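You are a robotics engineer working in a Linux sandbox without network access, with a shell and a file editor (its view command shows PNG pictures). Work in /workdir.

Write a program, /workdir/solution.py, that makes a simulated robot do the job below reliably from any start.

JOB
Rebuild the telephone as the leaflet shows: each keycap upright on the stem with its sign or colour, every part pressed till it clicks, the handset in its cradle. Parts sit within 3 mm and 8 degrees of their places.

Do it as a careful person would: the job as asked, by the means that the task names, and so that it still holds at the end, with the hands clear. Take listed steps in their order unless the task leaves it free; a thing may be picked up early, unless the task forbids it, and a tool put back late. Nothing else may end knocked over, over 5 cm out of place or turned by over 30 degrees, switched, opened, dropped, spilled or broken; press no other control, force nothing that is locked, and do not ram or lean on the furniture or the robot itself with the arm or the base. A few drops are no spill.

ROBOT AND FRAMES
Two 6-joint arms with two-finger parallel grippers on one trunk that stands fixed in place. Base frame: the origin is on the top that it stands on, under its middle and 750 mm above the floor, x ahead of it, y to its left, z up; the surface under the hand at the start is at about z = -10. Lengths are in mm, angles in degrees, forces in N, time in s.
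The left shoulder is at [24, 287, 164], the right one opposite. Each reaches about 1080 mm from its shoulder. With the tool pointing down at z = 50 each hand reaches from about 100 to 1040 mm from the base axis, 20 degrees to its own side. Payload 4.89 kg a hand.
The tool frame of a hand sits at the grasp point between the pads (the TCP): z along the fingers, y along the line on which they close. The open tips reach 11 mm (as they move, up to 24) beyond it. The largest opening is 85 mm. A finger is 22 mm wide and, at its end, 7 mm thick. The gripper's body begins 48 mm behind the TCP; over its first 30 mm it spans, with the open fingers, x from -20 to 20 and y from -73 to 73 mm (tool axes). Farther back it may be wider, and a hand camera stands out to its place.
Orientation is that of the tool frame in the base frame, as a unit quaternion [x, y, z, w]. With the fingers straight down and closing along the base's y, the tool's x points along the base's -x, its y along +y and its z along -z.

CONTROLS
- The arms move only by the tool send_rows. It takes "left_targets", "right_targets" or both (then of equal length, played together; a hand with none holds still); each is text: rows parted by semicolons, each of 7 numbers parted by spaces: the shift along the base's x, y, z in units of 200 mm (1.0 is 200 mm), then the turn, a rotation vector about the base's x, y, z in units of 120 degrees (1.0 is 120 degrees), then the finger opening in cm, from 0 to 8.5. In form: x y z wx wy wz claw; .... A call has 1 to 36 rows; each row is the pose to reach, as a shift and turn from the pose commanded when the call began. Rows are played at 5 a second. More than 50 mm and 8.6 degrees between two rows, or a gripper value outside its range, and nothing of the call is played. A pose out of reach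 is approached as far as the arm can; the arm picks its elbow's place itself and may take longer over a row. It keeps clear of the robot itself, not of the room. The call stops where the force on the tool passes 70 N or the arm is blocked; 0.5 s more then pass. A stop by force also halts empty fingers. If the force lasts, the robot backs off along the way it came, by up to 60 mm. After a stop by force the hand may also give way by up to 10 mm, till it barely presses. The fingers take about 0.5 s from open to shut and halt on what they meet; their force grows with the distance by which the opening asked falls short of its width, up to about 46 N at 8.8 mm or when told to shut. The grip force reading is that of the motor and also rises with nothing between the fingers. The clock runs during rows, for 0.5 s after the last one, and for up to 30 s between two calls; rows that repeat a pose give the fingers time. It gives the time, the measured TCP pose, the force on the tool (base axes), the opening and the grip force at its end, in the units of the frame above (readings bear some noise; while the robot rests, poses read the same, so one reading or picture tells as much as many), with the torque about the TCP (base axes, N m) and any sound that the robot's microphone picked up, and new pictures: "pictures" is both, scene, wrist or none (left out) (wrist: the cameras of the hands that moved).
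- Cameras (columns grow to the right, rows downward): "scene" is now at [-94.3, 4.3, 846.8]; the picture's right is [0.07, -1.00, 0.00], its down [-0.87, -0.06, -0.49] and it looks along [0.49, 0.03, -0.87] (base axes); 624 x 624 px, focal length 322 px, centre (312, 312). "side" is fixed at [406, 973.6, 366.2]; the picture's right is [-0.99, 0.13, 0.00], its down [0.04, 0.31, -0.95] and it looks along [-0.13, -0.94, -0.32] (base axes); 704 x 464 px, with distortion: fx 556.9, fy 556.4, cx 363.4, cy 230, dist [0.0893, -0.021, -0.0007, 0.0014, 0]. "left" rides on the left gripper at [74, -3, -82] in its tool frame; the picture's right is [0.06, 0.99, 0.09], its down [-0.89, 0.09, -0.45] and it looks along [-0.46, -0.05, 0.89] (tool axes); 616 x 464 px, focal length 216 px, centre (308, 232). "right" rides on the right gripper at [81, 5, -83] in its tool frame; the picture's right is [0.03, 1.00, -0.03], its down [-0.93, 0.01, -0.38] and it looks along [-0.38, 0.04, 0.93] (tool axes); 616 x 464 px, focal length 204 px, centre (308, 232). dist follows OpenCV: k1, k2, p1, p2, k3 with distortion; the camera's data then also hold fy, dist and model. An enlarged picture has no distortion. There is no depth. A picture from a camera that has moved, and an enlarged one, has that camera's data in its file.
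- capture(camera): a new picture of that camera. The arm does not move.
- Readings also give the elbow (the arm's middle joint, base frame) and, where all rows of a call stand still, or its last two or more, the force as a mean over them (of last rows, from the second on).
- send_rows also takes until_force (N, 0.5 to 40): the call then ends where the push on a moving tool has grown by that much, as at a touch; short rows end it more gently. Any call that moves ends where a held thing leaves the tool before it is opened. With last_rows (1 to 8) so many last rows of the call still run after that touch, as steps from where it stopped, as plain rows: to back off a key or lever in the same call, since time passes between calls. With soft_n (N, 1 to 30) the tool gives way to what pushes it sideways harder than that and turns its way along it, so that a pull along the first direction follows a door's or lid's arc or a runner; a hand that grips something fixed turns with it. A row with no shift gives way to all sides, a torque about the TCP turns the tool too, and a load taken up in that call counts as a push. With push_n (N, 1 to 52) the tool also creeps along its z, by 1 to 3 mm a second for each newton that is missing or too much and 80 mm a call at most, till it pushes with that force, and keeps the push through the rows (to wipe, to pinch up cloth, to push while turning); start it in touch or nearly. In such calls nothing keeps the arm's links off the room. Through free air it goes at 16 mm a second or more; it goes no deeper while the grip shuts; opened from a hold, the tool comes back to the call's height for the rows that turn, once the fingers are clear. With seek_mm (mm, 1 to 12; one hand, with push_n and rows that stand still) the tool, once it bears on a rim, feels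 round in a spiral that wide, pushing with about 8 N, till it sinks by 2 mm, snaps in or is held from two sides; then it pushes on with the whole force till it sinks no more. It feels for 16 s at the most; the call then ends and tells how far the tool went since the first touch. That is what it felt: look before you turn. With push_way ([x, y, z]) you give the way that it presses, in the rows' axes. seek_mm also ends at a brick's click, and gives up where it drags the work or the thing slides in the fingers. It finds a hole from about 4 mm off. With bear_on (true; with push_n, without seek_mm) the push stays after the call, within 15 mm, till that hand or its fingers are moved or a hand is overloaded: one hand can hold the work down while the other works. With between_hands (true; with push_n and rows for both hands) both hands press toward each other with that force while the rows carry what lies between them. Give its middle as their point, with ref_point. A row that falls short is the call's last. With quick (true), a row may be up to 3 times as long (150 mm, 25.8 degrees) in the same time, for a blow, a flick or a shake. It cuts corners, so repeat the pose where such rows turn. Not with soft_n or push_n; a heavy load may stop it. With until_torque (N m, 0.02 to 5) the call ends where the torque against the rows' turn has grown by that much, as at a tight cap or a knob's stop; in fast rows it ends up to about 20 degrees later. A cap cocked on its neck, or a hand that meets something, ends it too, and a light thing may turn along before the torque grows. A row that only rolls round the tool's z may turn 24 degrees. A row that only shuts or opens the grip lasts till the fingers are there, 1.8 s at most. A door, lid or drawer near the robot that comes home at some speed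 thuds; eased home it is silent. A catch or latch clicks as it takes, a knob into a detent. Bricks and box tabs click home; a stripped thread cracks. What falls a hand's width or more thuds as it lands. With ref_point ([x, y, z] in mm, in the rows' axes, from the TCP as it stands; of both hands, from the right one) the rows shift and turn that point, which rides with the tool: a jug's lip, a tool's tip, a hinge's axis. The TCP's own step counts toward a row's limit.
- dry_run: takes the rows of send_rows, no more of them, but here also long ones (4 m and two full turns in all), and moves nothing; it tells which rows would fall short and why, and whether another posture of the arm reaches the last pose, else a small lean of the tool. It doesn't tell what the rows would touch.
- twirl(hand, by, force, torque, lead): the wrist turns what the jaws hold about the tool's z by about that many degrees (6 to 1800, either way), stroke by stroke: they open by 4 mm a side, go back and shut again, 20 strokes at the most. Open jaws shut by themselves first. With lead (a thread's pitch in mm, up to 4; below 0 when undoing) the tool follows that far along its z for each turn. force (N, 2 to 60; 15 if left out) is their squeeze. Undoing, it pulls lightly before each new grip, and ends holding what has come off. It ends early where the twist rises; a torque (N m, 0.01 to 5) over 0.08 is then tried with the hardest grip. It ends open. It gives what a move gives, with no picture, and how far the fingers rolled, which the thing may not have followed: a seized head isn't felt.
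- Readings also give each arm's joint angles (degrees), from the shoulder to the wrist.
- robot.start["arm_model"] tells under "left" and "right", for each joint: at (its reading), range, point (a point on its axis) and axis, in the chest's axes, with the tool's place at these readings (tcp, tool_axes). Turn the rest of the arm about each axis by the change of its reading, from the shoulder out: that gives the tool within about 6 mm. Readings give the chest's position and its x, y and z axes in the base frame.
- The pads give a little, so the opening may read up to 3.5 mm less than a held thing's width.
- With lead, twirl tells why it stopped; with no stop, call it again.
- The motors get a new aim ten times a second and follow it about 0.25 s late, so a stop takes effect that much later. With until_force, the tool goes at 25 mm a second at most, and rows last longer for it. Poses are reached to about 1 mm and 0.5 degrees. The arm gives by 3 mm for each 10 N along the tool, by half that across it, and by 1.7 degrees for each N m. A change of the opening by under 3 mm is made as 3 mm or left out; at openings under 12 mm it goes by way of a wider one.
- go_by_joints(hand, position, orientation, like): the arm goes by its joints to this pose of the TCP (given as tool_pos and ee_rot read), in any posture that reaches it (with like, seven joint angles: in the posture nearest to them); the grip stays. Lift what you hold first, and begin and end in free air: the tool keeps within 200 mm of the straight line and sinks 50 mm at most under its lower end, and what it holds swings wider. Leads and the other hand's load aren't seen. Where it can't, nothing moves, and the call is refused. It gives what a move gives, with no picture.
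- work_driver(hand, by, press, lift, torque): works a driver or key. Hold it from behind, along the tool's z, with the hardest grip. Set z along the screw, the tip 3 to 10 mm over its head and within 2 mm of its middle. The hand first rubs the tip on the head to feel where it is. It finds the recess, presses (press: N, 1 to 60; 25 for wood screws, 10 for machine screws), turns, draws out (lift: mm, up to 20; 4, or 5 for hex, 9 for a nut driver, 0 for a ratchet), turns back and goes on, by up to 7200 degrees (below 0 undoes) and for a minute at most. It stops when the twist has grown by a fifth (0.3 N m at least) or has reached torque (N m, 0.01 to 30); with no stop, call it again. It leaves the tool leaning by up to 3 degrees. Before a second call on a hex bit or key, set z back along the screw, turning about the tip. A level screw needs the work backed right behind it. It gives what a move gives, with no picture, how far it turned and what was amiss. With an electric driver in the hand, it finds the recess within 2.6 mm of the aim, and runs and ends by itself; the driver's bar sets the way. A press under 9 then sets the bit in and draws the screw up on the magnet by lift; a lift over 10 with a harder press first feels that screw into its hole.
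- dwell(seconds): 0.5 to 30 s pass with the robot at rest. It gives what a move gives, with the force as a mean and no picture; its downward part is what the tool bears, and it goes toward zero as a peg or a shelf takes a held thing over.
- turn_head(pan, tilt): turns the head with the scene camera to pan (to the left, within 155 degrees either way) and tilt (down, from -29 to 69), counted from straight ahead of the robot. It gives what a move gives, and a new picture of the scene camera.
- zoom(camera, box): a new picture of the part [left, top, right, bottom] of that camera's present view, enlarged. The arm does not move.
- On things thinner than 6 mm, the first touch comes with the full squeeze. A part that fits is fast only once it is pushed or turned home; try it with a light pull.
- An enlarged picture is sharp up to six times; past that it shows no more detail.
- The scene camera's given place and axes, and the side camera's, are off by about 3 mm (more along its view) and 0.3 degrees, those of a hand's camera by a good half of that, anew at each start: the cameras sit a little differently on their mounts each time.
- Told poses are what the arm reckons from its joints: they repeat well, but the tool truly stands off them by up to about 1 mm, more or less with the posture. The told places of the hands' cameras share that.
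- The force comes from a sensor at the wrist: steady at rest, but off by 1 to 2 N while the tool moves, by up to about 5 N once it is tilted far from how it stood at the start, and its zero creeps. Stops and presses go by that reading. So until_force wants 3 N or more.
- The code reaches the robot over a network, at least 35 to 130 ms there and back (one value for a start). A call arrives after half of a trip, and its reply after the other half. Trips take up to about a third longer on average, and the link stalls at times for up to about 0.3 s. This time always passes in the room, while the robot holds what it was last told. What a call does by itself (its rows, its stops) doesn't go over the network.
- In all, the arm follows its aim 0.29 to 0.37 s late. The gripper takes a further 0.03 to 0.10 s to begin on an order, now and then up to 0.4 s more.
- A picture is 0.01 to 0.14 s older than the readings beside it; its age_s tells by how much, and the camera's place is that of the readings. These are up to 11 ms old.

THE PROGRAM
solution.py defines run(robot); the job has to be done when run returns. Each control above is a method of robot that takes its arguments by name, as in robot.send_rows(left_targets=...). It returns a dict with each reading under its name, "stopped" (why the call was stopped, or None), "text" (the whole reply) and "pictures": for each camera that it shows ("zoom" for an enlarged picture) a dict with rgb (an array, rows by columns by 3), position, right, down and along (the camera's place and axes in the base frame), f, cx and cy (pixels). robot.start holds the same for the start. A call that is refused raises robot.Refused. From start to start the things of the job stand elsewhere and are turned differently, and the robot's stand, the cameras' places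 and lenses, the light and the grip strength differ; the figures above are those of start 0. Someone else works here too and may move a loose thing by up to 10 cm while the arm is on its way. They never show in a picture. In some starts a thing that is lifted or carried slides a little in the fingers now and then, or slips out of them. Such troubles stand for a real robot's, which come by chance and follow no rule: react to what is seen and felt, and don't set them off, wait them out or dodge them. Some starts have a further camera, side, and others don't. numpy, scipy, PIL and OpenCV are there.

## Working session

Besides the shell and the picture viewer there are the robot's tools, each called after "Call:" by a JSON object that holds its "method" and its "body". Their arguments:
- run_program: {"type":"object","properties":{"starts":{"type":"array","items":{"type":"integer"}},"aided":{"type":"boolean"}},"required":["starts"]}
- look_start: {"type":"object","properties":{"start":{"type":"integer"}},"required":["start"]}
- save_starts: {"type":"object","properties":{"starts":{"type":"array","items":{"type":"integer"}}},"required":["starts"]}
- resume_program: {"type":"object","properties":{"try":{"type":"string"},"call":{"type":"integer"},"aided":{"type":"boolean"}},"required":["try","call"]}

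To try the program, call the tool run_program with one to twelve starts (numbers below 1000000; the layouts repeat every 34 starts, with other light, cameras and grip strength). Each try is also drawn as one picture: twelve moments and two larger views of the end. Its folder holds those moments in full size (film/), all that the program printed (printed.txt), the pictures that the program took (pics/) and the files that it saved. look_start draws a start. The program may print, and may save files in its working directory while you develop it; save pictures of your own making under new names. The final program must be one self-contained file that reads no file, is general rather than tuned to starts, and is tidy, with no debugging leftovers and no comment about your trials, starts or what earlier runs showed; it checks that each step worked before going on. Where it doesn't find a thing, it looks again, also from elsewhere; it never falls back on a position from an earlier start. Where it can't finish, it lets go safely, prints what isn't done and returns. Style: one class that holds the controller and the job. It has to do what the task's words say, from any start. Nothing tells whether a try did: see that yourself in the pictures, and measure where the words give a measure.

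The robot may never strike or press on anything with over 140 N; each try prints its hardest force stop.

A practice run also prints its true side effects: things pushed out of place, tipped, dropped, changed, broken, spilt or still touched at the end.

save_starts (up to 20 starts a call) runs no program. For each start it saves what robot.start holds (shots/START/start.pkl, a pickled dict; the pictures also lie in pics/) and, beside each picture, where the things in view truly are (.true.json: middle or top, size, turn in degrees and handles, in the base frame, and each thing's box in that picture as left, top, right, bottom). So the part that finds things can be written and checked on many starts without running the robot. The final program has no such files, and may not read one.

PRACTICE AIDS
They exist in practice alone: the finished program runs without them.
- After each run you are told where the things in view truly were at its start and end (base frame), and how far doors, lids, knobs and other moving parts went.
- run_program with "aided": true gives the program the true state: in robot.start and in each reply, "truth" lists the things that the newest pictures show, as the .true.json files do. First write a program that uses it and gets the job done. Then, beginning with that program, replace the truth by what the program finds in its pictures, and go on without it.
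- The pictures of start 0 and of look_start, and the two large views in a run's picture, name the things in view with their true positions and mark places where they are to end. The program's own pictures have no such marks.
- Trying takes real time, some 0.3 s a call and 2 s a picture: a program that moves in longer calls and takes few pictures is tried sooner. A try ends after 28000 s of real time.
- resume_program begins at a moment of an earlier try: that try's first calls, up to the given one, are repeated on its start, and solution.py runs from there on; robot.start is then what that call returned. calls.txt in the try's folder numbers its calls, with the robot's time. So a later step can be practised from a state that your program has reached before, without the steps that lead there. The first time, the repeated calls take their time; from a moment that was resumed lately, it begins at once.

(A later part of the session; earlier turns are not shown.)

```bash
cd /workdir && cat src/e_finding.py
```

```text
# ---------------------------------------------------------------------------------- finding things

def table_tone(view, level):
    """The table's tone in this camera: it is the bluest large surface in front of the robot."""
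    rgb = rectify(view, flat(300, 0, level), (400, 700), 0.25).reshape(-1, 3)
    seen = tones(rgb[rgb.max(axis=1) > 40])
    return np.median(seen[abs(seen[:, 0] - np.percentile(seen[:, 0], 25)) < 0.06], axis=0)


def chart_of(view, table, centre, size):
    """A level map at 1 pixel per mm, with a mask for each family of colours."""
    rgb = rectify(view, flat(*centre), size, 1)
    seen = cv2.erode(np.uint8(rgb.any(axis=2)), np.ones((5, 5))) > 0
    tone = tones(cv2.GaussianBlur(rgb, (0, 0), 1)) - np.float32(table)
    coarse, ground = tone[4::8, 4::8], 0
    for dimmest in (0.9, 0.5, 0.35):
        bare = (norm(coarse[..., :2]) < 0.12) & (abs(coarse - ground)[..., 2] < dimmest)
        bare = cv2.erode(np.float32(bare), np.ones((3, 3)))
        ground = (cv2.GaussianBlur(coarse * bare[..., None], (0, 0), 7)
                  / (cv2.GaussianBlur(bare, (0, 0), 7)[..., None] + 1e-4))
    warmth, greenness, lightness = np.moveaxis(tone - cv2.resize(ground, size), 2, 0)
    rules = {"warm": warmth > 0.75, "green": greenness > 0.24, "blue": warmth < -0.33,
             "table": (np.hypot(warmth, greenness) < 0.11) & (lightness > -0.55),
             "other": warmth < 0, "dark": lightness < -0.3, "neutral": seen}
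    family = np.argmax(list(rules.values()), axis=0)
    masks = {name: seen & (family == index) for index, name in enumerate(rules)}
    origin = np.array(centre) + ((1 - size[0]) / 2, (size[1] - 1) / 2, 0)
    return SimpleNamespace(masks=masks, origin=origin, eye=view.pose[:3, 3])


def chart_points(chart, pixels, rise=0.0):
    """Base-frame points of map pixels that show something this far above the map's level."""
    points = chart.origin + np.reshape(pixels, (-1, 2)) @ np.array([[1, 0, 0], [0, -1, 0]])
    return points + (chart.eye - points) * rise / (chart.eye[2] - chart.origin[2])


def patches(chart, family, rise, areas, thinnest=5):
    """Patches of a colour family, largest first, each with the pose and sides of the rectangle
    round it.  The pose's x lies along the longer side."""
    mask = np.uint8(chart.masks[family])
    for operation, width in ((cv2.MORPH_CLOSE, 3 if family == "neutral" else 5),
                             (cv2.MORPH_OPEN, thinnest)):
        disc = cv2.getStructuringElement(cv2.MORPH_ELLIPSE, (width, width))
        mask = cv2.morphologyEx(mask, operation, disc)
    contours = cv2.findContours(mask, cv2.RETR_LIST, cv2.CHAIN_APPROX_SIMPLE)[0]
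    found = []
    for contour in sorted(contours, key=cv2.contourArea, reverse=True):
        if areas[0] < -cv2.contourArea(contour, oriented=True) < areas[1]:
            border = np.float32(chart_points(chart, contour, rise)[:, :2])
            centre, sides, yaw = cv2.minAreaRect(border)
            pose = flat(*centre, chart.origin[2] + rise, yaw + 90 * (sides[1] > sides[0]))
            found.append(SimpleNamespace(pose=pose, sides=sorted(sides)[::-1], border=border))
    return found


def find_table(chart):
    """Pose of the middle of the table's far edge, with x pointing away, and the table's width."""
    border = patches(chart, "table", 0, (1e4, np.inf), 15)[0].border
    ahead = border[border[:, 0] > 240]
    yaws = np.arange(-25, 25, 0.25)
    across = [ahead @ flat(yaw=yaw)[:2, 1] for yaw in yaws]
    pose = flat(0, 0, chart.origin[2], yaws[np.ptp(across, axis=1).argmin()])
    along, across = (ahead @ pose[:2, :2]).T
    return pose @ flat(along.max(), (across.min() + across.max()) / 2), np.ptp(across)


def find_leaflet(chart):
    """Pose of the middle of the leaflet's lower edge, with x pointing behind it, and its width."""
    border = patches(chart, "neutral", 0, (2e3, np.inf), 3)[0].border
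    corners = cv2.approxPolyDP(cv2.convexHull(border), 10, True)[:, 0]
    sides = [(first, second) for first, second in zip(corners, np.roll(corners, 1, axis=0))
             if abs(first[1] - second[1]) > 200]
    right, left = sorted(min(sides, key=lambda side: side[0][0] + side[1][0]), key=lambda end: end[1])
    dx, dy = left - right
    return flat(*(left + right) / 2, chart.origin[2], np.degrees(np.arctan2(-dx, dy))), np.hypot(dx, dy)


def find_phone(view, chart, mark, contrast):
    """Pose and scale of the telephone, from the patch that looks most like its mark."""
    sides, centre = np.ptp(mark, axis=0)[:2], mark.mean(axis=0)
    family, area = "green" if contrast is GREENER else "neutral", sides.prod()
    deck = np.array([(x, y, 0) for x in range(-125, 60, 20) for y in range(-90, 100, 20)])
    guesses = []
    for patch in patches(chart, family, DECK_HEIGHT + centre[2], (0.4 * area, 1.5 * area)):
        scale = patch.sides[0] / sides.max()
        for yaw in (0, 180) if sides[0] > sides[1] else (90, -90):
            pose = patch.pose @ flat(yaw=yaw) @ frame(-scale * centre)
            pose, share = fit_outline(view, [scale * mark], pose, contrast, (6, 3, 1.5))
            columns, rows, _ = ((apply(pose, scale * deck) - chart.origin) * (1, -1, 0)).T
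            bare = ndimage.map_coordinates(chart.masks["table"], (rows, columns), order=0).mean()
            if bare < 0.1 and 0.85 < scale < 1.15:
                guesses.append((share - bare, pose, scale))
    if not guesses:
        raise RuntimeError("the telephone is not in sight")
    return max(guesses, key=lambda guess: guess[0])[1:]


def keep_within(chart, corners, keep=True):
    """Blank the map outside (or inside) a convex figure."""
    inside = np.zeros(chart.masks["table"].shape, np.uint8)
    cv2.fillConvexPoly(inside, np.int32((corners - chart.origin)[:, :2] * (1, -1)), 1)
    for mask in chart.masks.values():
        mask &= inside == keep


def read_pads(view, table, phone, scale):
    """The colour round each stem of the coloured row."""
    colours = []
    for pad in PADS:
        patch = rectify(view, phone @ frame(scale * np.array(pad)), (14 * scale, 10 * scale), 3)
        hues = (tones(patch) - table).reshape(-1, 1, 3)[..., :2]
        votes = np.bincount(norm(hues - list(HUES.values())).argmin(axis=1), minlength=len(HUES))
        colours.append(max(WORDS, key=lambda colour: votes[list(HUES).index(colour)]))
    return colours


def strokes(rgb, density, light):
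    """How far thin light (or dark) strokes stand out whatever the shade, and the ground behind them."""
    grey = cv2.GaussianBlur(rgb.mean(axis=2), (0, 0), 0.6) + 4
    ground = cv2.morphologyEx(grey, cv2.MORPH_OPEN if light else cv2.MORPH_CLOSE,
                              np.ones((int(2.4 * density) * 2 + 1,) * 2))
    return abs(grey / ground - 1), ground


def match_sign(view, keys, pose, reach, yaws, density):
    """For each key, the best correlation of its lettering near a pose, and the key's pose there."""
    scale, height = keys[0].scale, keys[0].height
    blur = np.hypot(0.45 / density_at(view, pose[:3, 3]), 0.65 / density)
    stamps = [cv2.resize(cv2.GaussianBlur(LETTERING[key.name], (0, 0), 5 * blur), None,
                         fx=density / 5, fy=density / 5, interpolation=cv2.INTER_AREA) for key in keys]
    lights = [key.colour not in ("neutral", "yellow") for key in keys]
    margin = int(reach * density)
    size = (np.array(stamps[0].shape[::-1]) + 2 * margin) * scale / density
    best = [(-1.0, pose)] * len(keys)
    for yaw in yaws:
        top = rectify(view, pose @ flat(0, 0, height, yaw), size, density / scale)
        inks = {light: strokes(top, density, light)[0] for light in set(lights)}
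        for index, (stamp, light) in enumerate(zip(stamps, lights)):
            score, place = summit(cv2.matchTemplate(inks[light], stamp, cv2.TM_CCOEFF_NORMED))
            if score > best[index][0]:
                down, right = (place - margin) * scale / density
                best[index] = score, pose @ flat(yaw=yaw) @ flat(right, -down)
    return best


def summit(scores):
    """Height and place of a table's maximum, between its entries."""
    row, column = np.add(np.unravel_index(scores[1:-1, 1:-1].argmax(), np.subtract(scores.shape, 2)), 1)
    lines = np.array([scores[row - 1:row + 2, column], scores[row, column - 1:column + 2]])
    slope = (lines[:, 2] - lines[:, 0]) / 2
    offset = np.clip(slope / np.maximum(lines @ (-1, 2, -1), 1e-6), -0.5, 0.5)
    return scores[row, column] + slope @ offset / 2, offset + (row, column)


def blotchiness(view, key, pose):
    """How far the ground round a key's lettering is from one evenly lit face."""
    top = rectify(view, raised(pose, key.height), (14.4 * key.scale, 10.4 * key.scale), 2.5 / key.scale)
    ink, ground = strokes(top, 2.5, key.colour not in ("neutral", "yellow"))
    slopes = np.column_stack([np.ones(ground.size), *np.indices(ground.shape).reshape(2, -1)])
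    lightness = np.log(ground).ravel()
    return np.std(lightness - slopes @ np.linalg.lstsq(slopes, lightness)[0]) + max(0.3 - ink.max(), 0)


def read_key(view, keys, pose, reach, yaws=range(0, 360, 10)):
    """Which of these keys stands upright near a pose: its name, its pose and the certainty."""
    rough = sorted(zip(keys, match_sign(view, keys, pose, reach, yaws, 2.5)),
                   key=lambda match: -match[1][0])
    readings = []
    for key, (_, rough_pose) in rough[:3]:
        middle = (np.array(ndimage.center_of_mass(LETTERING[key.name])) - (25.5, 35.5)) * key.scale / 5
        pivot = flat(middle[1], -middle[0])
        for turn in range(0, np.ptp(yaws), 72 if key.name == "*" else 180):
            place = rough_pose @ pivot @ flat(yaw=turn) @ inverse(pivot)
            (_, place), = match_sign(view, [key], place, 1.2, range(-6, 7, 2), 5)
            (score, place), = match_sign(view, [key], place, 0.6, np.arange(-1, 1.1, 0.5), 5)
            readings.append((key.name, place, score - 2 * max(blotchiness(view, key, place) - 0.04, 0)))
    return max(readings, key=lambda reading: reading[2])


def fit_label(view, pose, scale, reaches):
    """The face plate's pose from the white label on its bar."""
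    return fit_outline(view, [scale * LABEL], pose, LIGHTER, reaches)


def fit_part(view, part, pose, reach):
    """Pose of an unlettered part that lies within reach of a guess, and the certainty."""
    reaches = [step for step in (12, 12, 6, 6, 3) if step <= reach] + [1.5, 0.8]
    pose, share = fit_outline(view, part.solids, pose, WARMER, reaches)
    if part.name == "face plate":
        pose, label_share = fit_label(view, pose, part.scale, (1.5, 0.8))
        share = min(1.5 * share, label_share)
    return pose, share ** (0.25 if part.colour == "dark" else 0.5)


def examine(view, parts, family, pose):
    """Name, pose and certainty of the small part of this colour family near a pose."""
    keys = [parts[name] for name in LETTERING if FAMILIES[parts[name].colour] == family]
    readings = [read_key(view, keys, pose, 8)]
    blank = parts.get({"warm": "knob", "neutral": "hook cap"}.get(family))
    if blank and readings[0][2] < SURE:
        readings += [(blank.name, *fit_part(view, blank, pose @ flat(yaw=yaw), 6))
                     for yaw in (90, 60, 120)]
    return max(readings, key=lambda reading: reading[2])


def match_shape(chart, part):
    """Rough pose of a large dark part: where its outline is dark within and bare table without."""
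    dark, bare = (cv2.resize(np.float32(chart.masks[colour]), None, fx=0.25, fy=0.25,
                             interpolation=cv2.INTER_AREA) for colour in ("dark", "table"))
    best, place = -1.0, None
    for yaw in range(0, 180, 6):
        shape = np.zeros((61, 61), np.float32)
        for solid in part.solids:
            corners = apply(flat(yaw=yaw), solid)[:, :2] * (4, -4) + 480
            cv2.fillConvexPoly(shape, cv2.convexHull(np.int32(corners)), 1, shift=4)
        ring = cv2.dilate(shape, np.ones((9, 9))) - cv2.dilate(shape, np.ones((5, 5)))
        within, without = (cv2.filter2D(mask, -1, kernel / kernel.sum(), borderType=cv2.BORDER_CONSTANT)
                           for mask, kernel in ((dark, shape), (bare, ring)))
        score, (row, column) = summit(within ** 4 * without)
        if score > best:
            x, y, _ = chart_points(chart, (4 * column + 1.5, 4 * row + 1.5), 0.6 * part.height)[0]
            best, place = score, flat(x, y, chart.origin[2], yaw)
    return place


def calibrate(views, mark, contrast, phone, scale, free_scale):
    """Make several views of one flat mark on the telephone agree.

    Returns the correction of the camera's pose, the telephone's pose and the scale.
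    """
    found = []
    for view in views:
        pose, _ = fit_outline(view, [scale * mark], phone, contrast, (12, 6))
        pose, share = fit_outline(view, [scale * mark], pose, contrast, (3, 1.5, 1), range(6))
        if share < 0.5:
            raise RuntimeError("the telephone is not where it was")
        found.append(find_edges(view, [scale * mark], pose, contrast, 1))

    def misses(x):
        fix, pose = frame(x[:3], x[3:6]), nudge(phone, (0, 1, 2, 5), x[6:10])
        priors = x / (2, 2, 2, 0.15, 0.15, 0.15, 20, 20, 20, 5, 5 if free_scale else 0.02)
        return np.concatenate([priors] + [
            edge_misses(SimpleNamespace(lens=view.lens, pose=view.pose @ fix), edges, pose,
                        1 + x[10] / 100) for view, edges in zip(views, found)])

    x = least_squares(misses, np.zeros(11), loss="soft_l1").x
    return frame(x[:3], x[3:6]), nudge(phone, (0, 1, 2, 5), x[6:10]), scale * (1 + x[10] / 100)
```

```bash
cd /workdir && cat src/f_arms.py
```

```text
# ---------------------------------------------------------------------------------- the arms
# A stance is (heading, reach, height of the tool, pitch, tilt, roll).  Each entry belongs to one
# or two joints, so a straight line between two stances is a move that the arm can follow.
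# The arms are modelled as balls (x, y, z, radius), everything else as rounded blocks.

SIDES = {"left": 1, "right": -1}
UPPER_ARM, FOREARM, WRIST_LINK, WRIST_OFFSET, HAND_LENGTH, FINGERTIP = 425, 392, 100, 134, 242, 23.6
DOWN = frame(turn=(0, 180, 0))
PARKED = {hand: flat(-74, 175 * side, 705, -90 * side) @ DOWN for hand, side in SIDES.items()}
STIFFNESS = 2.9
ROW_SHIFT, ROW_TURN = 45, 8.3
STANCE_SPEEDS = np.array([22, 220, 220, 35, 35, 40])


def shoulder(hand):
    return np.array([60.0, 420 * SIDES[hand], 164])


def stances_of(hand, poses):
    poses = np.reshape(poses, (-1, 4, 4))
    x, y, _ = (poses[:, :3, 3] - HAND_LENGTH * poses[:, :3, 2] - shoulder(hand)).T
    reach = np.sqrt(np.maximum(x * x + y * y - WRIST_OFFSET ** 2, 1))
    heading = np.arctan2(y, x) + SIDES[hand] * np.arctan2(WRIST_OFFSET, reach)
    wrist = (Rotation.from_euler("z", -heading[:, None])
             * Rotation.from_matrix((poses @ DOWN)[:, :3, :3]))
    return np.column_stack([np.degrees(heading), reach, poses[:, 2, 3],
                            wrist.as_euler("YXZ", degrees=True)])


def poses_of(hand, stances):
    swing = Rotation.from_euler("z", stances[:, :1], degrees=True)
    poses = np.tile(np.eye(4), (len(stances), 1, 1))
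    poses[:, :3, :3] = (swing * Rotation.from_euler("YXZ", stances[:, 3:], degrees=True)).as_matrix()
    poses = poses @ DOWN
    wrist = swing.apply(stances[:, 1:2] * (1, 0, 0) - (0, WRIST_OFFSET * SIDES[hand], 0))
    poses[:, :3, 3] = shoulder(hand) + wrist + HAND_LENGTH * poses[:, :3, 2]
    poses[:, 2, 3] = stances[:, 2]
    return poses


def hand_balls(opening):
    """Fingers, gripper body and camera, in the tool's frame."""
    half = opening / 2
    finger = [(x, half + 3.8, z, 3.9) for x in (-7.5, 0, 7.5) for z in (20, 13, 6, -1)]
    finger += [(x, half + out, z, radius) for x in (-9, 9)
               for out, z, radius in ((9, -14, 10), (22, -27, 13), (34, -46, 16))]
    finger += [(0, 52, -68, 23), (0, 22, -62, 26), (-42, 14, -98, 22), (78, 14, -100, 28)]
    body = [(0, 0, z, 42) for z in (-105, -135, -165, -200, -235, -262)]
    return np.vstack([finger, np.multiply(finger, (1, -1, 1, 1)), body])


def arm_balls(hand, stances, carried):
    """Balls of the upper arm, the forearm and what the tool carries; and the joints' reserve."""
    poses = poses_of(hand, stances)
    pitch = np.radians(stances[:, 3])
    wrist = stances[:, 1] + 1j * (poses[:, 2, 3] - HAND_LENGTH * poses[:, 2, 2] - shoulder(hand)[2])
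    cuff = wrist - WRIST_LINK * np.exp(-1j * pitch)
    span = abs(cuff)
    cosine = (UPPER_ARM ** 2 + span ** 2 - FOREARM ** 2) / (2 * UPPER_ARM * span)
    elbow = UPPER_ARM * cuff / span * np.exp(1j * np.arccos(np.clip(cosine, -1, 1)))

    def link(start, start_offset, end, end_offset, radius, count):
        upright = np.linspace(start, end, count, axis=1)
        inward = SIDES[hand] * np.linspace(start_offset, end_offset, count)
        level = (upright.real - 1j * inward) * np.exp(1j * np.radians(stances[:, :1]))
        return (np.stack([level.real, level.imag, upright.imag, np.zeros(level.shape)], axis=2)
                + (*shoulder(hand), radius))

    upper = link(0 * elbow, 138, elbow, 138, 66, 8)
    lower = np.hstack([link(elbow, 70, elbow, 10, 66, 2), link(elbow, 7, cuff, 7, 52, 9),
                       link(cuff, 50, cuff, WRIST_OFFSET, 50, 3),
                       link(cuff, WRIST_OFFSET, wrist, WRIST_OFFSET, 48, 3)])
    tool = np.tile(carried, (len(poses), 1, 1))
    tool[..., :3] = carried[:, :3] @ poses[:, :3, :3].transpose(0, 2, 1) + poses[:, None, :3, 3]
    reserve = np.min([800 - span, span - 140, 171 - abs(stances[:, 5]), 165 - abs(stances[:, 0])],
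                     axis=0)
    return upper, lower, tool, reserve


def block(pose, corners, margin):
    """The block that holds these corners, grown by a margin."""
    low, high = np.min(corners, axis=0), np.max(corners, axis=0)
    return inverse(pose @ frame((low + high) / 2)), (high - low) / 2, margin


def robot_blocks():
    """The two feet of the arms, and the post with its bracket, pole and head."""
    level = flat()
    feet = [block(frame(shoulder(hand) * (1, 1, 0)), [(0, 0, 0), (0, 0, top)], radius)
            for hand in SIDES for top, radius in ((15, 80), (205, 68))]
    return feet + [block(level, [(0, 0, -20), (0, 0, 22)], 62),
                   block(level, [(-38, -38, 0), (38, 38, 88)], 8),
                   block(level, [(-75, -27, 88), (72, 27, 108)], 10),
                   block(frame((-3, 0, 108), (0, -11.9, 0)), [(0, 0, 0), (0, 0, 720)], 38),
                   block(frame((-130, 0, 860)), [(0, 0, 0)], 75)]


def distance_to(blocks, points):
    nearest = np.full(np.shape(points)[:-1], np.inf)
    for into, half, margin in blocks:
        beyond = abs(apply(into, points)) - half
        distance = norm(np.maximum(beyond, 0)) + np.minimum(beyond.max(axis=-1), 0)
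        nearest = np.minimum(nearest, distance - margin)
    return nearest


def clearance(hand, stances, carried, blocks):
    """For each stance, the least room between the arm and the blocks, itself or its limits."""
    upper, lower, tool, reserve = arm_balls(hand, stances, carried)
    balls = np.hstack([upper[:, 3:], lower, tool])
    outer = (distance_to(blocks, balls[..., :3]) - balls[..., 3]).min(axis=1)
    own = norm(tool[:, :, None, :3] - upper[:, None, :, :3]) - tool[..., 3:] - upper[:, None, :, 3]
    return np.min([outer, own.min(axis=(1, 2)) - 15, reserve], axis=0)


def duration(first, second):
    """Roughly the seconds that the move between two stances takes."""
    return norm((first - second) / STANCE_SPEEDS)


def sweep(hand, start, end):
    """Stances from one to another, each within a row's length of the one before."""
    poses = poses_of(hand, np.linspace(start, end, 21))
    shift = norm(np.diff(poses[:, :3, 3], axis=0)).max() / ROW_SHIFT
    turn = norm(turn_of(inverse(poses[:-1]) @ poses[1:])).max() / ROW_TURN
    return np.linspace(start, end, int(20 * max(shift, turn)) + 2)[1:]


def line(start, end, step=ROW_SHIFT):
    """Poses on the straight way from one to another."""
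    shift, turn = end[:3, 3] - start[:3, 3], turn_of(inverse(start) @ end)
    count = int(max(norm(shift) / step, norm(turn) / ROW_TURN)) + 1
    return [frame(shift * share) @ start @ frame(turn=turn * share)
            for share in np.arange(1, count + 1) / count]


def route(start, goal, room):
    """The quickest chain of stances from start to goal on which room(stances) stays positive."""
    least = min(room(np.array([start, goal])).min(), 0) - 1

    def is_free(first, second):
        return room(np.linspace(first, second, int(12 * duration(first, second)) + 3)).min() > least

    if is_free(start, goal):
        return [start, goal]
    random = np.random.default_rng(0)
    shares = np.clip(random.uniform(-0.4, 1.4, (400, 3)), 0, 1)[:, [0, 0, 0, 1, 1, 2]]
    detours = random.uniform((-20, -250, 0, 0, 0, 0), (20, 250, 350, 0, 0, 0), (400, 6))
    nodes = start + shares * (goal - start) + detours * random.uniform(0, 1, (400, 1))
    nodes = np.vstack([start, goal, nodes[room(nodes) > 2]])
    costs = duration(nodes[:, None], nodes) + 0.3
    for _ in range(1500):
        before = dijkstra(costs, indices=1, return_predecessors=True)[1]
        if before[0] < 0:
            break
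        chain = [0]
        while chain[-1] != 1:
            chain.append(before[chain[-1]])
        shut = [leg for leg in itertools.pairwise(chain) if not is_free(*nodes[list(leg)])]
        if not shut:
            return nodes[chain]
        for first, second in shut:
            costs[first, second] = costs[second, first] = np.inf
    raise RuntimeError("there is no free way")


def grip_pose(hold, yaw, lean):
    """The tool's pose on a part.  It leans about the line on which the fingers close."""
    sine, cosine = abs(np.sin(np.radians(lean))), np.cos(np.radians(lean))
    pivot = hold + max(11 * sine - 2, 0) + 10 * cosine
    return flat(0, 0, pivot, yaw) @ frame(turn=(0, lean, 0)) @ DOWN @ flat(z=10 - FINGERTIP)


def vantages(point, distance, leans, ahead=50):
    """Tool poses all round from which the hand's camera sees a point clear of the fingers."""
    return np.array([flat(*point, yaw) @ frame(turn=(0, lean, 0)) @ DOWN @ flat(-ahead, 0, -distance)
                     for yaw in range(0, 360, 15) for lean in leans])
```

```bash
cd /workdir && cat src/g_job.py | head -330
```

```text
# ---------------------------------------------------------------------------------- the job

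CRUISE = 64
RELEASE = 4


class Rebuilder:
    """Holds the controller and the job.  A step that did not work raises RuntimeError."""

    def __init__(self, robot):
        self.robot = robot
        self.reading = dict(robot.start)
        self.sounds = ""
        self.hand = "left"
        self.aims = {hand: self.tool(hand) for hand in SIDES}
        self.openings = dict.fromkeys(SIDES, 85.0)
        self.cameras = {hand: view_of(robot.start["pictures"][hand]) for hand in SIDES}
        self.mounts = {hand: inverse(self.tool(hand)) @ self.cameras[hand].pose for hand in SIDES}
        self.corrections = {}
        self.table_tones = {}
        self.level = -5.0
        self.scale = 1.0
        self.table = self.leaflet = self.phone = self.parts = self.held = None
        self.loose = {}
        self.seated = {}
        self.failed_grips = []

    # ------------------------------------------------------------------------------ moving

    def tool(self, hand=None):
        hand = hand or self.hand
        turn = Rotation.from_quat(self.reading[f"{hand}_ee_rot"]).as_rotvec(degrees=True)
        return frame(self.reading[f"{hand}_tool_pos"], turn)

    @property
    def aim(self):
        return self.aims[self.hand]

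    @property
    def width(self):
        return self.reading[f"{self.hand}_gripper_width"]

    @property
    def upward_force(self):
        return self.reading[f"{self.hand}_wrist_force"][2]

    def send(self, poses, opening=None, **options):
        """Play poses as rows.  Returns whether a touch that was asked for ended them."""
        if opening is not None:
            self.openings[self.hand] = opening
        far_round = max(gap(self.aim, pose)[1] for pose in poses) > 170
        for chunk in itertools.batched(poses, 20 if far_round else 36):
            rows = [[*(pose[:3, 3] - self.aim[:3, 3]) / 200, *turn_of(pose @ inverse(self.aim)) / 120,
                     self.openings[self.hand] / 10] for pose in chunk]
            text = ";".join(" ".join(f"{number:.5f}" for number in row) for row in rows)
            reply = self.robot.send_rows(**{f"{self.hand}_targets": text}, **options)
            self.reading.update(reply)
            self.sounds += f" {reply.get('heard') or ''}"
            self.aims[self.hand] = self.tool() if reply["stopped"] else chunk[-1]
            if reply["stopped"] and "until_force" in options:
                return True
            if reply["stopped"]:
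                raise RuntimeError(reply["stopped"])
        return False

    def go(self, poses, opening=None):
        """Move through free air, come to rest, and check that the tool has arrived."""
        self.send([*poses, poses[-1], poses[-1]], opening)
        distance, angle = gap(self.tool(), self.aim)
        if distance > 3 or angle > 2:
            self.aims[self.hand] = self.tool()
            raise RuntimeError("the arm fell short")
        error = inverse(self.aim) @ self.tool()
        self.aims[self.hand] = self.aim @ frame(error[:3, 3] / 3, turn_of(error) / 3)

    def travel(self, goal, opening=None):
        """Go to a pose above the work, on a way that keeps clear of everything."""
        lowest = self.level + CRUISE - 12
        blocks = self.surroundings(self.hand) + [block(flat(), [(-2e3,) * 3, (2e3, 2e3, lowest)], 0)]
        carried = hand_balls(self.width if opening is None else opening)
        if self.held:
            rim = apply(inverse(self.held.grip), footprint(self.held.part))
            carried = np.vstack([carried, np.column_stack([rim, np.full(len(rim), 4)])])
        start, end = stances_of(self.hand, [self.aim, goal])
        chain = route(start, end, lambda stances: clearance(self.hand, stances, carried, blocks))
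        stances = np.vstack([sweep(self.hand, *leg) for leg in itertools.pairwise(chain)])
        self.go(poses_of(self.hand, stances), opening)

    def rise(self, height):
        self.send(line(self.aim, raised(self.aim, height), 25))

    def set_fingers(self, opening):
        self.send([self.aim] * 2, opening)

    def park(self):
        """Stand the arm upright over its foot, out of the head camera's view."""
        if gap(self.aim, PARKED[self.hand])[0] > 5:
            self.travel(PARKED[self.hand], 20)

    def take_hand(self, hand):
        if hand != self.hand:
            self.park()
            self.hand = hand
        if hand not in self.corrections:
            self.calibrate_camera()

    # ------------------------------------------------------------------------------ obstacles

    def surroundings(self, hand):
        """What stands tall round an arm: the rest of the robot, the leaflet and the walls."""
        other, = set(SIDES) - {hand}
        stance = stances_of(other, PARKED[other] if self.table else self.aims[other])
        upper, lower, tool, _ = arm_balls(other, stance, np.array(
            [(0.0, 0, -10, 60), (20, 0, -90, 100), (0, 0, -200, 70)]))
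        blocks = robot_blocks() + [block(frame(ball[:3]), [(0, 0, 0)], ball[3] + 15)
                                   for ball in (*upper[0], *lower[0, ::2], *tool[0])]
        if self.table:
            edge, width = self.table
            blocks += [block(edge, [(15, -2e3, 0), (2e3, 2e3, 2e3)], 0)]
            blocks += [block(edge, [(-2e3, side * (width / 2 + 10), 0), (0, side * 2e3, 2e3)], 0)
                       for side in (-1, 1)]
            edge, width = self.leaflet
            blocks += [block(edge @ frame(turn=(0, 26, 0)),
                             [(0, -width / 2, 0), (300, width / 2, 345)], 14)]
        return blocks

    def work_blocks(self, apart_from):
        """The table, the telephone and all parts but one."""
        blocks = [block(flat(), [(-2e3,) * 3, (2e3, 2e3, self.level)], 0)]
        blocks += [block(self.phone, self.scale * solid, 1.5) for solid in (BODY, *RIMS)]
        placed = [(name, pose, 2.5) for name, pose in self.loose.items()]
        placed += [(name, self.phone @ seat, 0.3) for name, seat in self.seated.items()]
        return blocks + [block(pose, solid, margin) for name, pose, margin in placed
                         if name != apart_from for solid in self.parts[name].solids]

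    # ------------------------------------------------------------------------------ looking

    def picture(self, camera, box):
        reply = self.robot.zoom(camera=camera, box=[float(side) for side in box])
        view = view_of(reply["pictures"]["zoom"])
        view.pose = view.pose @ self.corrections.get(camera, flat())
        return view

    def close_up(self, point, span):
        """The hand camera's picture of about this many mm round a point."""
        whole = self.cameras[self.hand]
        whole.pose = self.tool() @ self.mounts[self.hand]
        size = np.array(whole.rgb.shape[1::-1])
        half = size / 2 * np.clip(span * density_at(whole, point) / size[1], 1 / 6, 1)
        middle = np.clip(project(whole, point), half, size - half)
        return self.picture(self.hand, [*middle - half, *middle + half])

    def panorama(self, camera, factor, rows):
        """Enlarged pictures of some rows of a camera's view, joined into one."""
        size = np.tile(self.cameras[camera].rgb.shape[1::-1], 2) / factor
        tiles = [[self.picture(camera, size * (column, row, column + 1, row + 1))
                  for column in range(factor)] for row in rows]
        view = tiles[0][0]
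        view.rgb = np.vstack([np.hstack([tile.rgb for tile in row]) for row in tiles])
        return view

    def phone_mark(self):
        """The flat figure by which the telephone is measured, and the tone that sets it off."""
        if "face plate" in self.seated:
            return LABEL + self.seated["face plate"][:3, 3] / self.scale, LIGHTER
        return BOARD, GREENER

    def calibrate_camera(self):
        """Look at the telephone from several sides, heights and leans, and make the views agree."""
        mark, contrast = self.phone_mark()
        centre = apply(self.phone, self.scale * mark.mean(axis=0))
        blocks = self.surroundings(self.hand) + self.work_blocks(None)
        views = []
        for roll, distance, lean in ((-80, 250, 0), (-80, 105, 0), (0, 115, -25), (80, 105, 0)):
            poses = vantages(centre, distance, [lean])
            stances = stances_of(self.hand, poses)
            cramped = np.maximum(10 - clearance(self.hand, stances, hand_balls(32), blocks), 0)
            self.travel(poses[(abs(stances[:, 5] - roll) + 100 * cramped).argmin()], 32)
            if not views:
                self.table_tones[self.hand] = table_tone(self.close_up(centre, np.inf), self.level)
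            views.append(self.close_up(centre, 1.15 * norm(mark[0] - mark[2])))
        self.corrections[self.hand], self.phone, self.scale = calibrate(
            views, mark, contrast, self.phone, self.scale, free_scale=not self.corrections)
        self.level = self.phone[2, 3] - self.scale * DECK_HEIGHT
        self.parts = catalogue(self.scale, self.pad_colours)

    def track_phone(self):
        """Measure the telephone anew from where the hand is."""
        mark, contrast = self.phone_mark()
        view = self.close_up(apply(self.phone, self.scale * mark.mean(axis=0)),
                             1.5 * norm(mark[0] - mark[2]))
        pose, share = fit_outline(view, [self.scale * mark], self.phone, contrast, (5, 2, 1))
        if share < 0.35:
            raise RuntimeError("the telephone is not where it was")
        self.phone = pose

    def survey(self):
        """Map the table with the head camera."""
        self.park()
        view = self.panorama("scene", 6, (1.5, 2.5, 3.5))
        table = table_tone(view, self.level)
        chart = chart_of(view, table, (380, 0, self.level), (1000, 1800))
        self.table = self.table or find_table(chart)
        self.crop(chart)
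        self.leaflet = self.leaflet or find_leaflet(chart)
        self.crop(chart)
        self.phone, scale = find_phone(view, chart, *self.phone_mark())
        if not self.parts:
            self.scale, self.pad_colours = scale, read_pads(view, table, self.phone, scale)
            self.parts = catalogue(self.scale, self.pad_colours)
        self.loose = self.find_parts(view, chart)

    def crop(self, chart):
        """Leave only the table top in a map."""
        edge, width = self.table
        keep_within(chart, apply(edge, rectangle(850, width - 10, 0, -430)))
        if self.leaflet:
            edge, width = self.leaflet
            keep_within(chart, apply(edge, [(-3, -width / 2 - 3, 0), (-3, width / 2 + 3, 0),
                                            (400, width, 0), (400, -width, 0)]), False)

    def find_parts(self, view, chart):
        """Poses of the loose parts that a picture shows, on the table or on the telephone."""
        deck = [block(self.phone, self.scale * BODY, 0)]
        readings = []
        for family in set(FAMILIES.values()):
            for patch in patches(chart, family, 10, (70, 1300)):
                pose = raised(patch.pose, -10)
                on_deck = onto_level(view, project(view, patch.pose[:3, 3]), self.phone[2, 3] + 10)
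                if distance_to(deck, on_deck - (0, 0, 15)) < 0:
                    pose[:3, 3] = on_deck[0] - (0, 0, 10)
                if patch.sides[0] < 45:
                    readings.append(examine(view, self.parts, family, pose))
                elif family == "neutral":
                    readings += [("face plate", *fit_part(
                        view, self.parts["face plate"], pose @ flat(yaw=yaw), 6)) for yaw in (0, 180)]
        handset = self.parts["handset"]
        readings.append(("handset", *fit_part(view, handset, match_shape(chart, handset), 12)))
        return {name: pose for name, pose, certainty in sorted(readings, key=lambda entry: entry[2])
                if certainty > SURE and name not in self.seated}

    def search(self, name):
        """Look for a part with the hand cameras, first where the robot hides the table from its head."""
        hidden = [(80, 0), (190, -570), (190, 570), (10, 90), (10, -90)]
        for x, y in hidden + list(itertools.product((220, 440), (-400, -130, 130, 400))):
            point = np.array([x, y, self.level])
            poses = vantages(point, 150, (-30, 0, 30), ahead=25)
            outlooks = []
            for hand in SIDES:
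                blocks, stances = self.surroundings(hand), stances_of(hand, poses)
                room = clearance(hand, stances, hand_balls(32), blocks + self.work_blocks(None))
                sight = distance_to(blocks, (point + (poses @ self.mounts[hand])[:, :3, 3]) / 2)
                costs = self.effort(hand, stances) - np.minimum(sight, 50)
                outlooks += [(cost, hand, pose) for cost, pose in zip(costs[room > 5], poses[room > 5])]
            if not outlooks:
                continue
            _, hand, pose = min(outlooks, key=lambda outlook: outlook[0])
            self.take_hand(hand)
            self.travel(pose, 32)
            view = self.panorama(hand, 3, (0, 1))
            chart = chart_of(view, self.table_tones[hand], (x, y, self.level), (480, 480))
            self.crop(chart)
            self.loose.update(self.find_parts(view, chart))
            if name in self.loose:
                return
        raise RuntimeError("it is nowhere to be seen")

    def measure(self, part, pose, reach):
        """Name and pose of what the hand camera shows where a part should be."""
        view = self.close_up(apply(pose, (0, 0, part.height)), 1.2 * np.ptp(footprint(part)) + 2 * reach)
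        if part.name in LETTERING:
            alike = [self.parts[name] for name in LETTERING if self.parts[name].colour == part.colour]
            name, pose, certainty = (read_key(view, [part], pose, reach, (-8, 0, 8)) if self.held
                                     else read_key(view, alike, pose, reach))
        else:
            name, (pose, certainty) = part.name, fit_part(view, part, pose, reach)
        if certainty < SURE:
            raise RuntimeError("it is not where it was")
        return name, pose

    # ------------------------------------------------------------------------------ choosing grips

    def effort(self, hand, stances):
        """Roughly the seconds it takes to bring a hand to these stances."""
        return duration(stances, stances_of(hand, self.aims[hand])) + 8 * (hand != self.hand)

    def hindrance(self, hand, poses, opening, part):
        """A cost for each tool pose: nothing in the open, infinite where the hand does not fit."""
        stances, carried = stances_of(hand, poses), hand_balls(opening)
        lifted = stances.copy()
        lifted[:, 2] += CRUISE
        blocks = self.surroundings(hand)
        room = clearance(hand, np.vstack([stances, lifted]), carried, blocks).reshape(2, -1).min(axis=0)
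        fits = (room > 0) & (clearance(hand, stances, carried, self.work_blocks(part.name)) > 0)
        return np.where(fits, np.maximum(20 - room, 0), np.inf)

    def best_grip(self, part, pose):
        """The handiest grip on a part, with the seat that it can reach (None: only a regrip helps)."""
        choices = []
        for hand, width in itertools.product(SIDES, {grip[1] for grip in part.grips}):
            ways = [(grip_pose(part.hold, yaw, lean), reluctance + abs(lean) * 0.8, lean)
                    for yaw, span, reluctance in part.grips if span == width
                    for lean in range(-30, 46, 15)]
            grips, costs, leans = map(np.array, zip(*ways))
            taking = stances_of(hand, pose @ grips)
            costs = costs + self.effort(hand, taking) + self.hindrance(hand, pose @ grips, width + 12, part)
            for failed_hand, failed in self.failed_grips:
                costs += 15 * (failed_hand == hand) * (duration(taking, failed) < 0.3)
            goals = np.array([self.phone @ seat @ grips for seat in part.seats])
            onward = (self.hindrance(hand, goals, width + RELEASE, part).reshape(goals.shape[:2])
                      + duration(taking, stances_of(hand, goals).reshape(len(goals), -1, 6)))
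            direct = (onward.min(axis=0) < 35) & (leans <= 30)
            costs = costs + np.where(direct, onward.min(axis=0), 35)
            index = costs.argmin()
            choices.append(SimpleNamespace(
                part=part, hand=hand, grip=grips[index], width=width, cost=costs[index],
                seat=part.seats[onward[:, index].argmin()] if direct[index] else None))
        return min(choices, key=lambda choice: choice.cost)

    # ------------------------------------------------------------------------------ handling

    def approach(self, part):
        """Bring a hand over a part and measure it from there.  Returns the grip to take."""
        measured = False
        for _ in range(8):
            if part.name not in self.loose:
                self.search(part.name)
            pose = self.resting(self.loose[part.name])
            choice = self.best_grip(part, pose)
```

```bash
cd /workdir && cat src/g_job.py | tail -n +331
```

```text
            if choice.cost == np.inf:
                raise RuntimeError("no hand can get at it")
            above = raised(pose @ choice.grip, CRUISE)
            distance, angle = gap(above, self.aim)
            if measured and choice.hand == self.hand and distance < 25 and angle < 12:
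                return choice
            if choice.hand != self.hand or choice.hand not in self.corrections:
                self.take_hand(choice.hand)
                continue
            self.travel(above, choice.width + 12)
            name, pose = self.measure(part, pose, 14)
            measured = name == part.name
            del self.loose[part.name]
            if name in self.loose:
                self.loose[part.name] = self.loose[name]
            self.loose[name] = pose
        raise RuntimeError("it cannot be made out")

    def resting(self, pose):
        """The same pose at the height of the table or of the deck, whichever is nearer."""
        drops = pose[2, 3] - np.array([self.level, self.phone[2, 3]])
        return raised(pose, -min(drops, key=abs))

    def pick(self, choice):
        """Close the fingers on a part, measure it between them and lift it."""
        part, pose = choice.part, self.loose[choice.part.name]
        goal = pose @ choice.grip
        self.failed_grips.append((self.hand, stances_of(self.hand, goal)))
        self.go(line(self.aim, raised(goal, 45)) + line(raised(goal, 45), goal, 16), choice.width + 12)
        self.set_fingers(0)
        if abs(self.width - choice.width) > 1.8:
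            self.set_fingers(choice.width + 12)
            raise RuntimeError("the fingers did not close on it squarely")
        self.held = choice
        del self.loose[part.name]
        if part.name in LETTERING:
            _, seen = self.measure(part, pose, 3)
            choice.grip = inverse(seen) @ self.tool()
        else:
            offset = (inverse(goal) @ self.tool())[:3, 3]
            choice.grip = choice.grip @ frame(offset * (1, 0, 1))
        self.rise(CRUISE)

    def check_hold(self):
        """Make sure that the part still sits in the fingers as it was taken."""
        part, pose = self.held.part, self.tool() @ inverse(self.held.grip)
        if abs(self.width - self.held.width) > 1.8:
            raise RuntimeError("it has left the fingers")
        if part.name in LETTERING:
            _, seen = self.measure(part, pose, 8)
            if gap(seen, pose)[0] > 0.8:
                raise RuntimeError("it has slid in the fingers")

    def press(self, force):
        """Push down until a click or this force, then take the load off.  Returns whether it clicked."""
        zero = self.upward_force - STIFFNESS * (self.tool()[2, 3] - self.aim[2, 3])
        for _ in range(3):
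            missing = force - (self.upward_force - zero)
            if "snap" in self.sounds or missing < 4:
                break
            self.send(line(self.aim, raised(self.aim, -missing / STIFFNESS), 3))
        self.send(line(self.aim, raised(self.aim, self.tool()[2, 3] - self.aim[2, 3] - 0.5)))
        return "snap" in self.sounds

    def let_go(self):
        self.set_fingers(self.width + RELEASE)
        self.held = None

    def insert(self):
        """Carry the held part to its seat, push it home and let go."""
        part, seat, grip = self.held.part, self.held.seat, self.held.grip
        height = CRUISE - self.scale * DECK_HEIGHT
        self.travel(raised(self.phone @ seat @ grip, height))
        self.check_hold()
        self.track_phone()
        goal = self.phone @ seat @ grip
        self.sounds = ""
        self.send(line(self.aim, raised(goal, 16)) + line(raised(goal, 16), raised(goal, 2), 4))
        if self.tool()[2, 3] - goal[2, 3] > 4:
            self.rise(height)
            raise RuntimeError("it does not slip onto its seat")
        clicked = self.press(30)
        self.let_go()
        self.rise(max(height, part.height + 15))
        self.seated[part.name] = seat
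        if not clicked and part.name != "handset":
            self.press_from_above(part)

    def press_from_above(self, part):
        """Press a part home with the shut fingers, harder than a grip can."""
        top = self.phone @ self.seated[part.name]
        poses = np.array([top @ grip_pose(part.height + 2, yaw, 0) for yaw in range(0, 360, 90)])
        costs = (self.hindrance(self.hand, poses, 0, part)
                 + self.effort(self.hand, stances_of(self.hand, poses)))
        goal = poses[costs.argmin()]
        self.travel(raised(goal, 20), 0)
        self.send(line(self.aim, goal, 8))
        clicked = self.press(56)
        self.rise(25)
        if not clicked:
            raise RuntimeError("it does not click")

    def set_down(self):
        """Put the held part on a free place of the table, where it is handy to take again."""
        part, grip = self.held.part, self.held.grip
        places = np.array([flat(x, y, self.level, yaw) for x in range(140, 600, 30)
                           for y in range(-540, 541, 30) for yaw in range(0, 360, 45)])
        blocks = self.surroundings(self.hand) + self.work_blocks(part.name)[1:]
        stances = stances_of(self.hand, places @ grip)
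        for place in places[self.effort(self.hand, stances).argsort()]:
            if (distance_to(blocks, apply(place, footprint(part))).min() > 22
                    and self.hindrance(self.hand, place @ grip, self.held.width + 12, part)[0] < 10
                    and self.best_grip(part, place).seat is not None):
                break
        else:
            raise RuntimeError("there is no room to put it down")
        self.travel(raised(place @ grip, CRUISE))
        self.go(line(self.aim, raised(place @ grip, 14), 25))
        self.send(line(self.aim, raised(place @ grip, -1), 1.5), until_force=4)
        self.let_go()
        self.loose[part.name] = place
        self.rise(CRUISE)

    def recover(self):
        """After a step that did not work: free the hand, and look at everything again."""
        if self.held and self.width < 5:
            self.held = None
        short = self.level + CRUISE + FINGERTIP + 5 - self.aim[2, 3]
        if short > 0:
            self.rise(short)
        if self.held:
            self.set_down()
        else:
            self.survey()

    def mount(self, name):
        """Bring one part from wherever it lies to its seat."""
        for _ in range(3):
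            self.pick(self.approach(self.parts[name]))
            if self.held.seat is not None:
                return self.insert()
            self.set_down()
        raise RuntimeError("no grip on it reaches its seat")

    def clear_view(self):
        """Draw both hands back over the leaflet's top, stand the arms up and look down."""
        for self.hand in SIDES:
            x, _, z = self.aim[:3, 3]
            self.go(line(self.aim, flat(min(480 - x, 0), 0, max(400 - z, 0)) @ self.aim), 20)
        for self.hand in SIDES:
            self.park()
        self.cameras["scene"] = view_of(self.robot.turn_head(pan=0, tilt=66)["pictures"]["scene"])

    def next_part(self, names):
        """Of the parts of one step, the handiest."""
        return min(names, key=lambda name: self.best_grip(self.parts[name], self.resting(self.loose[name])).cost
                   if name in self.loose else np.inf)

    def rebuild(self):
        self.clear_view()
        self.survey()
        setbacks = 0
        for step in STEPS:
            while missing := [name for name in step if name not in self.seated]:
                name = self.next_part(missing)
                try:
                    self.mount(name)
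                    self.failed_grips.clear()
                except RuntimeError as setback:
                    print(f"{name}: {setback}")
                    setbacks += 1
                    if setbacks > 6:
                        return
                    self.recover()
        self.park()


def run(robot):
    Rebuilder(robot).rebuild()
```

```bash
cd /workdir && ls runs runs/010* && tail -70 runs/010*/log.txt | cut -c1-220
```

```text
runs:
002_start7
003_start0
004_start0
005_start0
006_start0
006_start10
007_start0
008_start1
008_start11
008_start12
008_start16
008_start18
008_start2
008_start3
008_start4
008_start6
008_start8
009_start12
010_start12

runs/010_start12:
calls.txt
film
film.png
log.txt
pics
printed.txt
solution.py
views.pkl
  > press 30
      #277 t=365.6 r n=3 [258.2, -143.1, 60.2] F [-5.6, 0.6, 22.2] w 18.1 snap  
      #278 t=366.5 r n=1 [258.2, -143.0, 60.2] F [0.3, 1.6, 1.3] w 18.1   
      #279 t=367.6 r n=2 [258.2, -143.0, 60.2] F [0.0, 1.0, 0.2] w 21.9   
      #280 t=368.7 r n=2 [257.7, -143.2, 91.4] F [0.0, 1.6, -0.2] w 21.9   
  > mount 8
  > approach 8
      #281 t=370.8 r n=6 [156.8, -262.0, 92.4] F [-0.2, 1.3, 0.6] w 30.0   
      pic 70 #282
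      read_key 8 (153.2 -264.2 -0.2|109.8) 0.992
  < approach right w 18.2 lean 30 cost 67.8 direct False
  > pick
      #283 t=372.8 r n=5 [159.6, -262.0, 28.5] F [-1.2, 0.9, 0.9] w 30.0   
      #284 t=374.5 r n=2 [159.6, -262.0, 28.5] F [-1.5, 0.9, 1.1] w 18.1   
      pic 71 #285
      read_key 8 (153.3 -263.6 -0.2|110.8) 0.944
      #286 t=376.0 r n=3 [159.1, -261.9, 92.5] F [-0.3, 0.4, 0.3] w 18.1   
  < pick held (-8.7 0.5 28.2|89.2)
  > set_down
      #287 t=377.6 r n=4 [176.6, -240.4, 92.2] F [-1.5, 0.3, 0.1] w 18.1   
      #288 t=378.9 r n=3 [176.2, -240.5, 42.8] F [-0.2, 0.6, 0.3] w 18.1   
      #289 t=382.0 r n=11 [177.0, -240.5, 28.7] F [-0.5, 1.4, 1.2] w 18.1  stopped in row 11 (right hand): the force on the tool changed by as much as was asked; the commanded pose now lies on the row's line, as far alon
      #290 t=383.3 r n=2 [177.0, -240.5, 28.7] F [-0.6, 1.5, 0.9] w 22.4   
      #291 t=384.8 r n=3 [176.1, -240.6, 92.8] F [-0.6, 1.9, 0.4] w 22.4   
  > approach 8
      #292 t=389.5 r n=20 [173.0, -240.4, 92.1] F [0.5, 1.0, 0.1] w 30.5   
      #293 t=390.8 r n=3 [172.8, -240.4, 92.0] F [0.2, 1.3, -0.3] w 30.5   
      pic 72 #294
      read_key 8 (170.7 -240.4 -0.2|89.0) 0.991
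  < approach right w 18.2 lean -15 cost 32.8 direct True
  > pick
      #295 t=392.8 r n=5 [173.7, -240.3, 27.6] F [0.3, 1.1, 0.3] w 30.5   
      #296 t=394.1 r n=2 [173.7, -240.3, 27.6] F [0.1, 1.1, 0.5] w 18.4   
      pic 73 #297
      read_key 8 (171.1 -240.5 -0.2|89.0) 0.971
      #298 t=395.6 r n=3 [173.2, -240.5, 92.2] F [0.0, 1.1, 0.0] w 18.4   
  < pick held (4.6 0.3 27.6|-89.8)
  > insert
      #299 t=400.3 r n=20 [247.3, -188.7, 92.2] F [0.6, 1.6, 0.6] w 18.1   
      #300 t=401.8 r n=4 [255.3, -175.5, 91.8] F [0.5, 2.1, 0.8] w 18.1   
  > check_hold
      pic 74 #301
      read_key 8 (257.9 -175.2 64.0|-88.7) 0.989
  > track_phone
      pic 75 #302
      fit_outline (309.7 -173.8 32.1|-88.8) d(-0.2 -0.2 0.0|0.0) 0.85
      #303 t=403.8 r n=5 [255.4, -175.7, 61.8] F [0.6, 1.3, 0.9] w 18.1   
  > press 30
      #304 t=405.4 r n=4 [255.2, -175.4, 60.2] F [-3.5, -1.9, 20.5] w 18.1 snap  
      #305 t=406.3 r n=1 [255.3, -175.5, 60.3] F [0.2, 1.5, 1.0] w 18.1   
      #306 t=407.6 r n=2 [255.3, -175.5, 60.3] F [0.1, 1.4, 0.6] w 22.4   
      #307 t=408.7 r n=2 [255.6, -175.6, 91.5] F [0.4, 1.8, 0.0] w 22.4   
  > mount #
  > approach #
      #308 t=413.3 r n=19 [44.4, -278.1, 90.9] F [0.7, 1.7, 0.2] w 26.5   
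      pic 76 #309
      read_key # (54.7 -284.9 -0.2|138.5) 0.980
  < approach right w 14.2 lean 45 cost 91.3 direct False
  > pick
      #310 t=415.3 r n=5 [47.7, -278.7, 27.4] F [-0.5, 1.5, 0.7] w 26.5   
      #311 t=416.6 r n=2 [47.9, -278.6, 26.3] F [-0.1, 1.8, 0.8] w 14.0   
      pic 77 #312
      read_key # (54.5 -285.2 -0.2|138.5) 0.967
      #313 t=418.1 r n=3 [47.8, -278.7, 91.4] F [0.2, 2.1, -0.1] w 14.0   
  < pick held (-12.3 0.6 25.3|179.9)
  > set_down
!!! #: there is no free way
  > recover
      #314 t=432.4 r n=1 [47.8, -278.6, 92.0] F [0.1, 2.0, -0.1] w 14.0   
  > set_down
```

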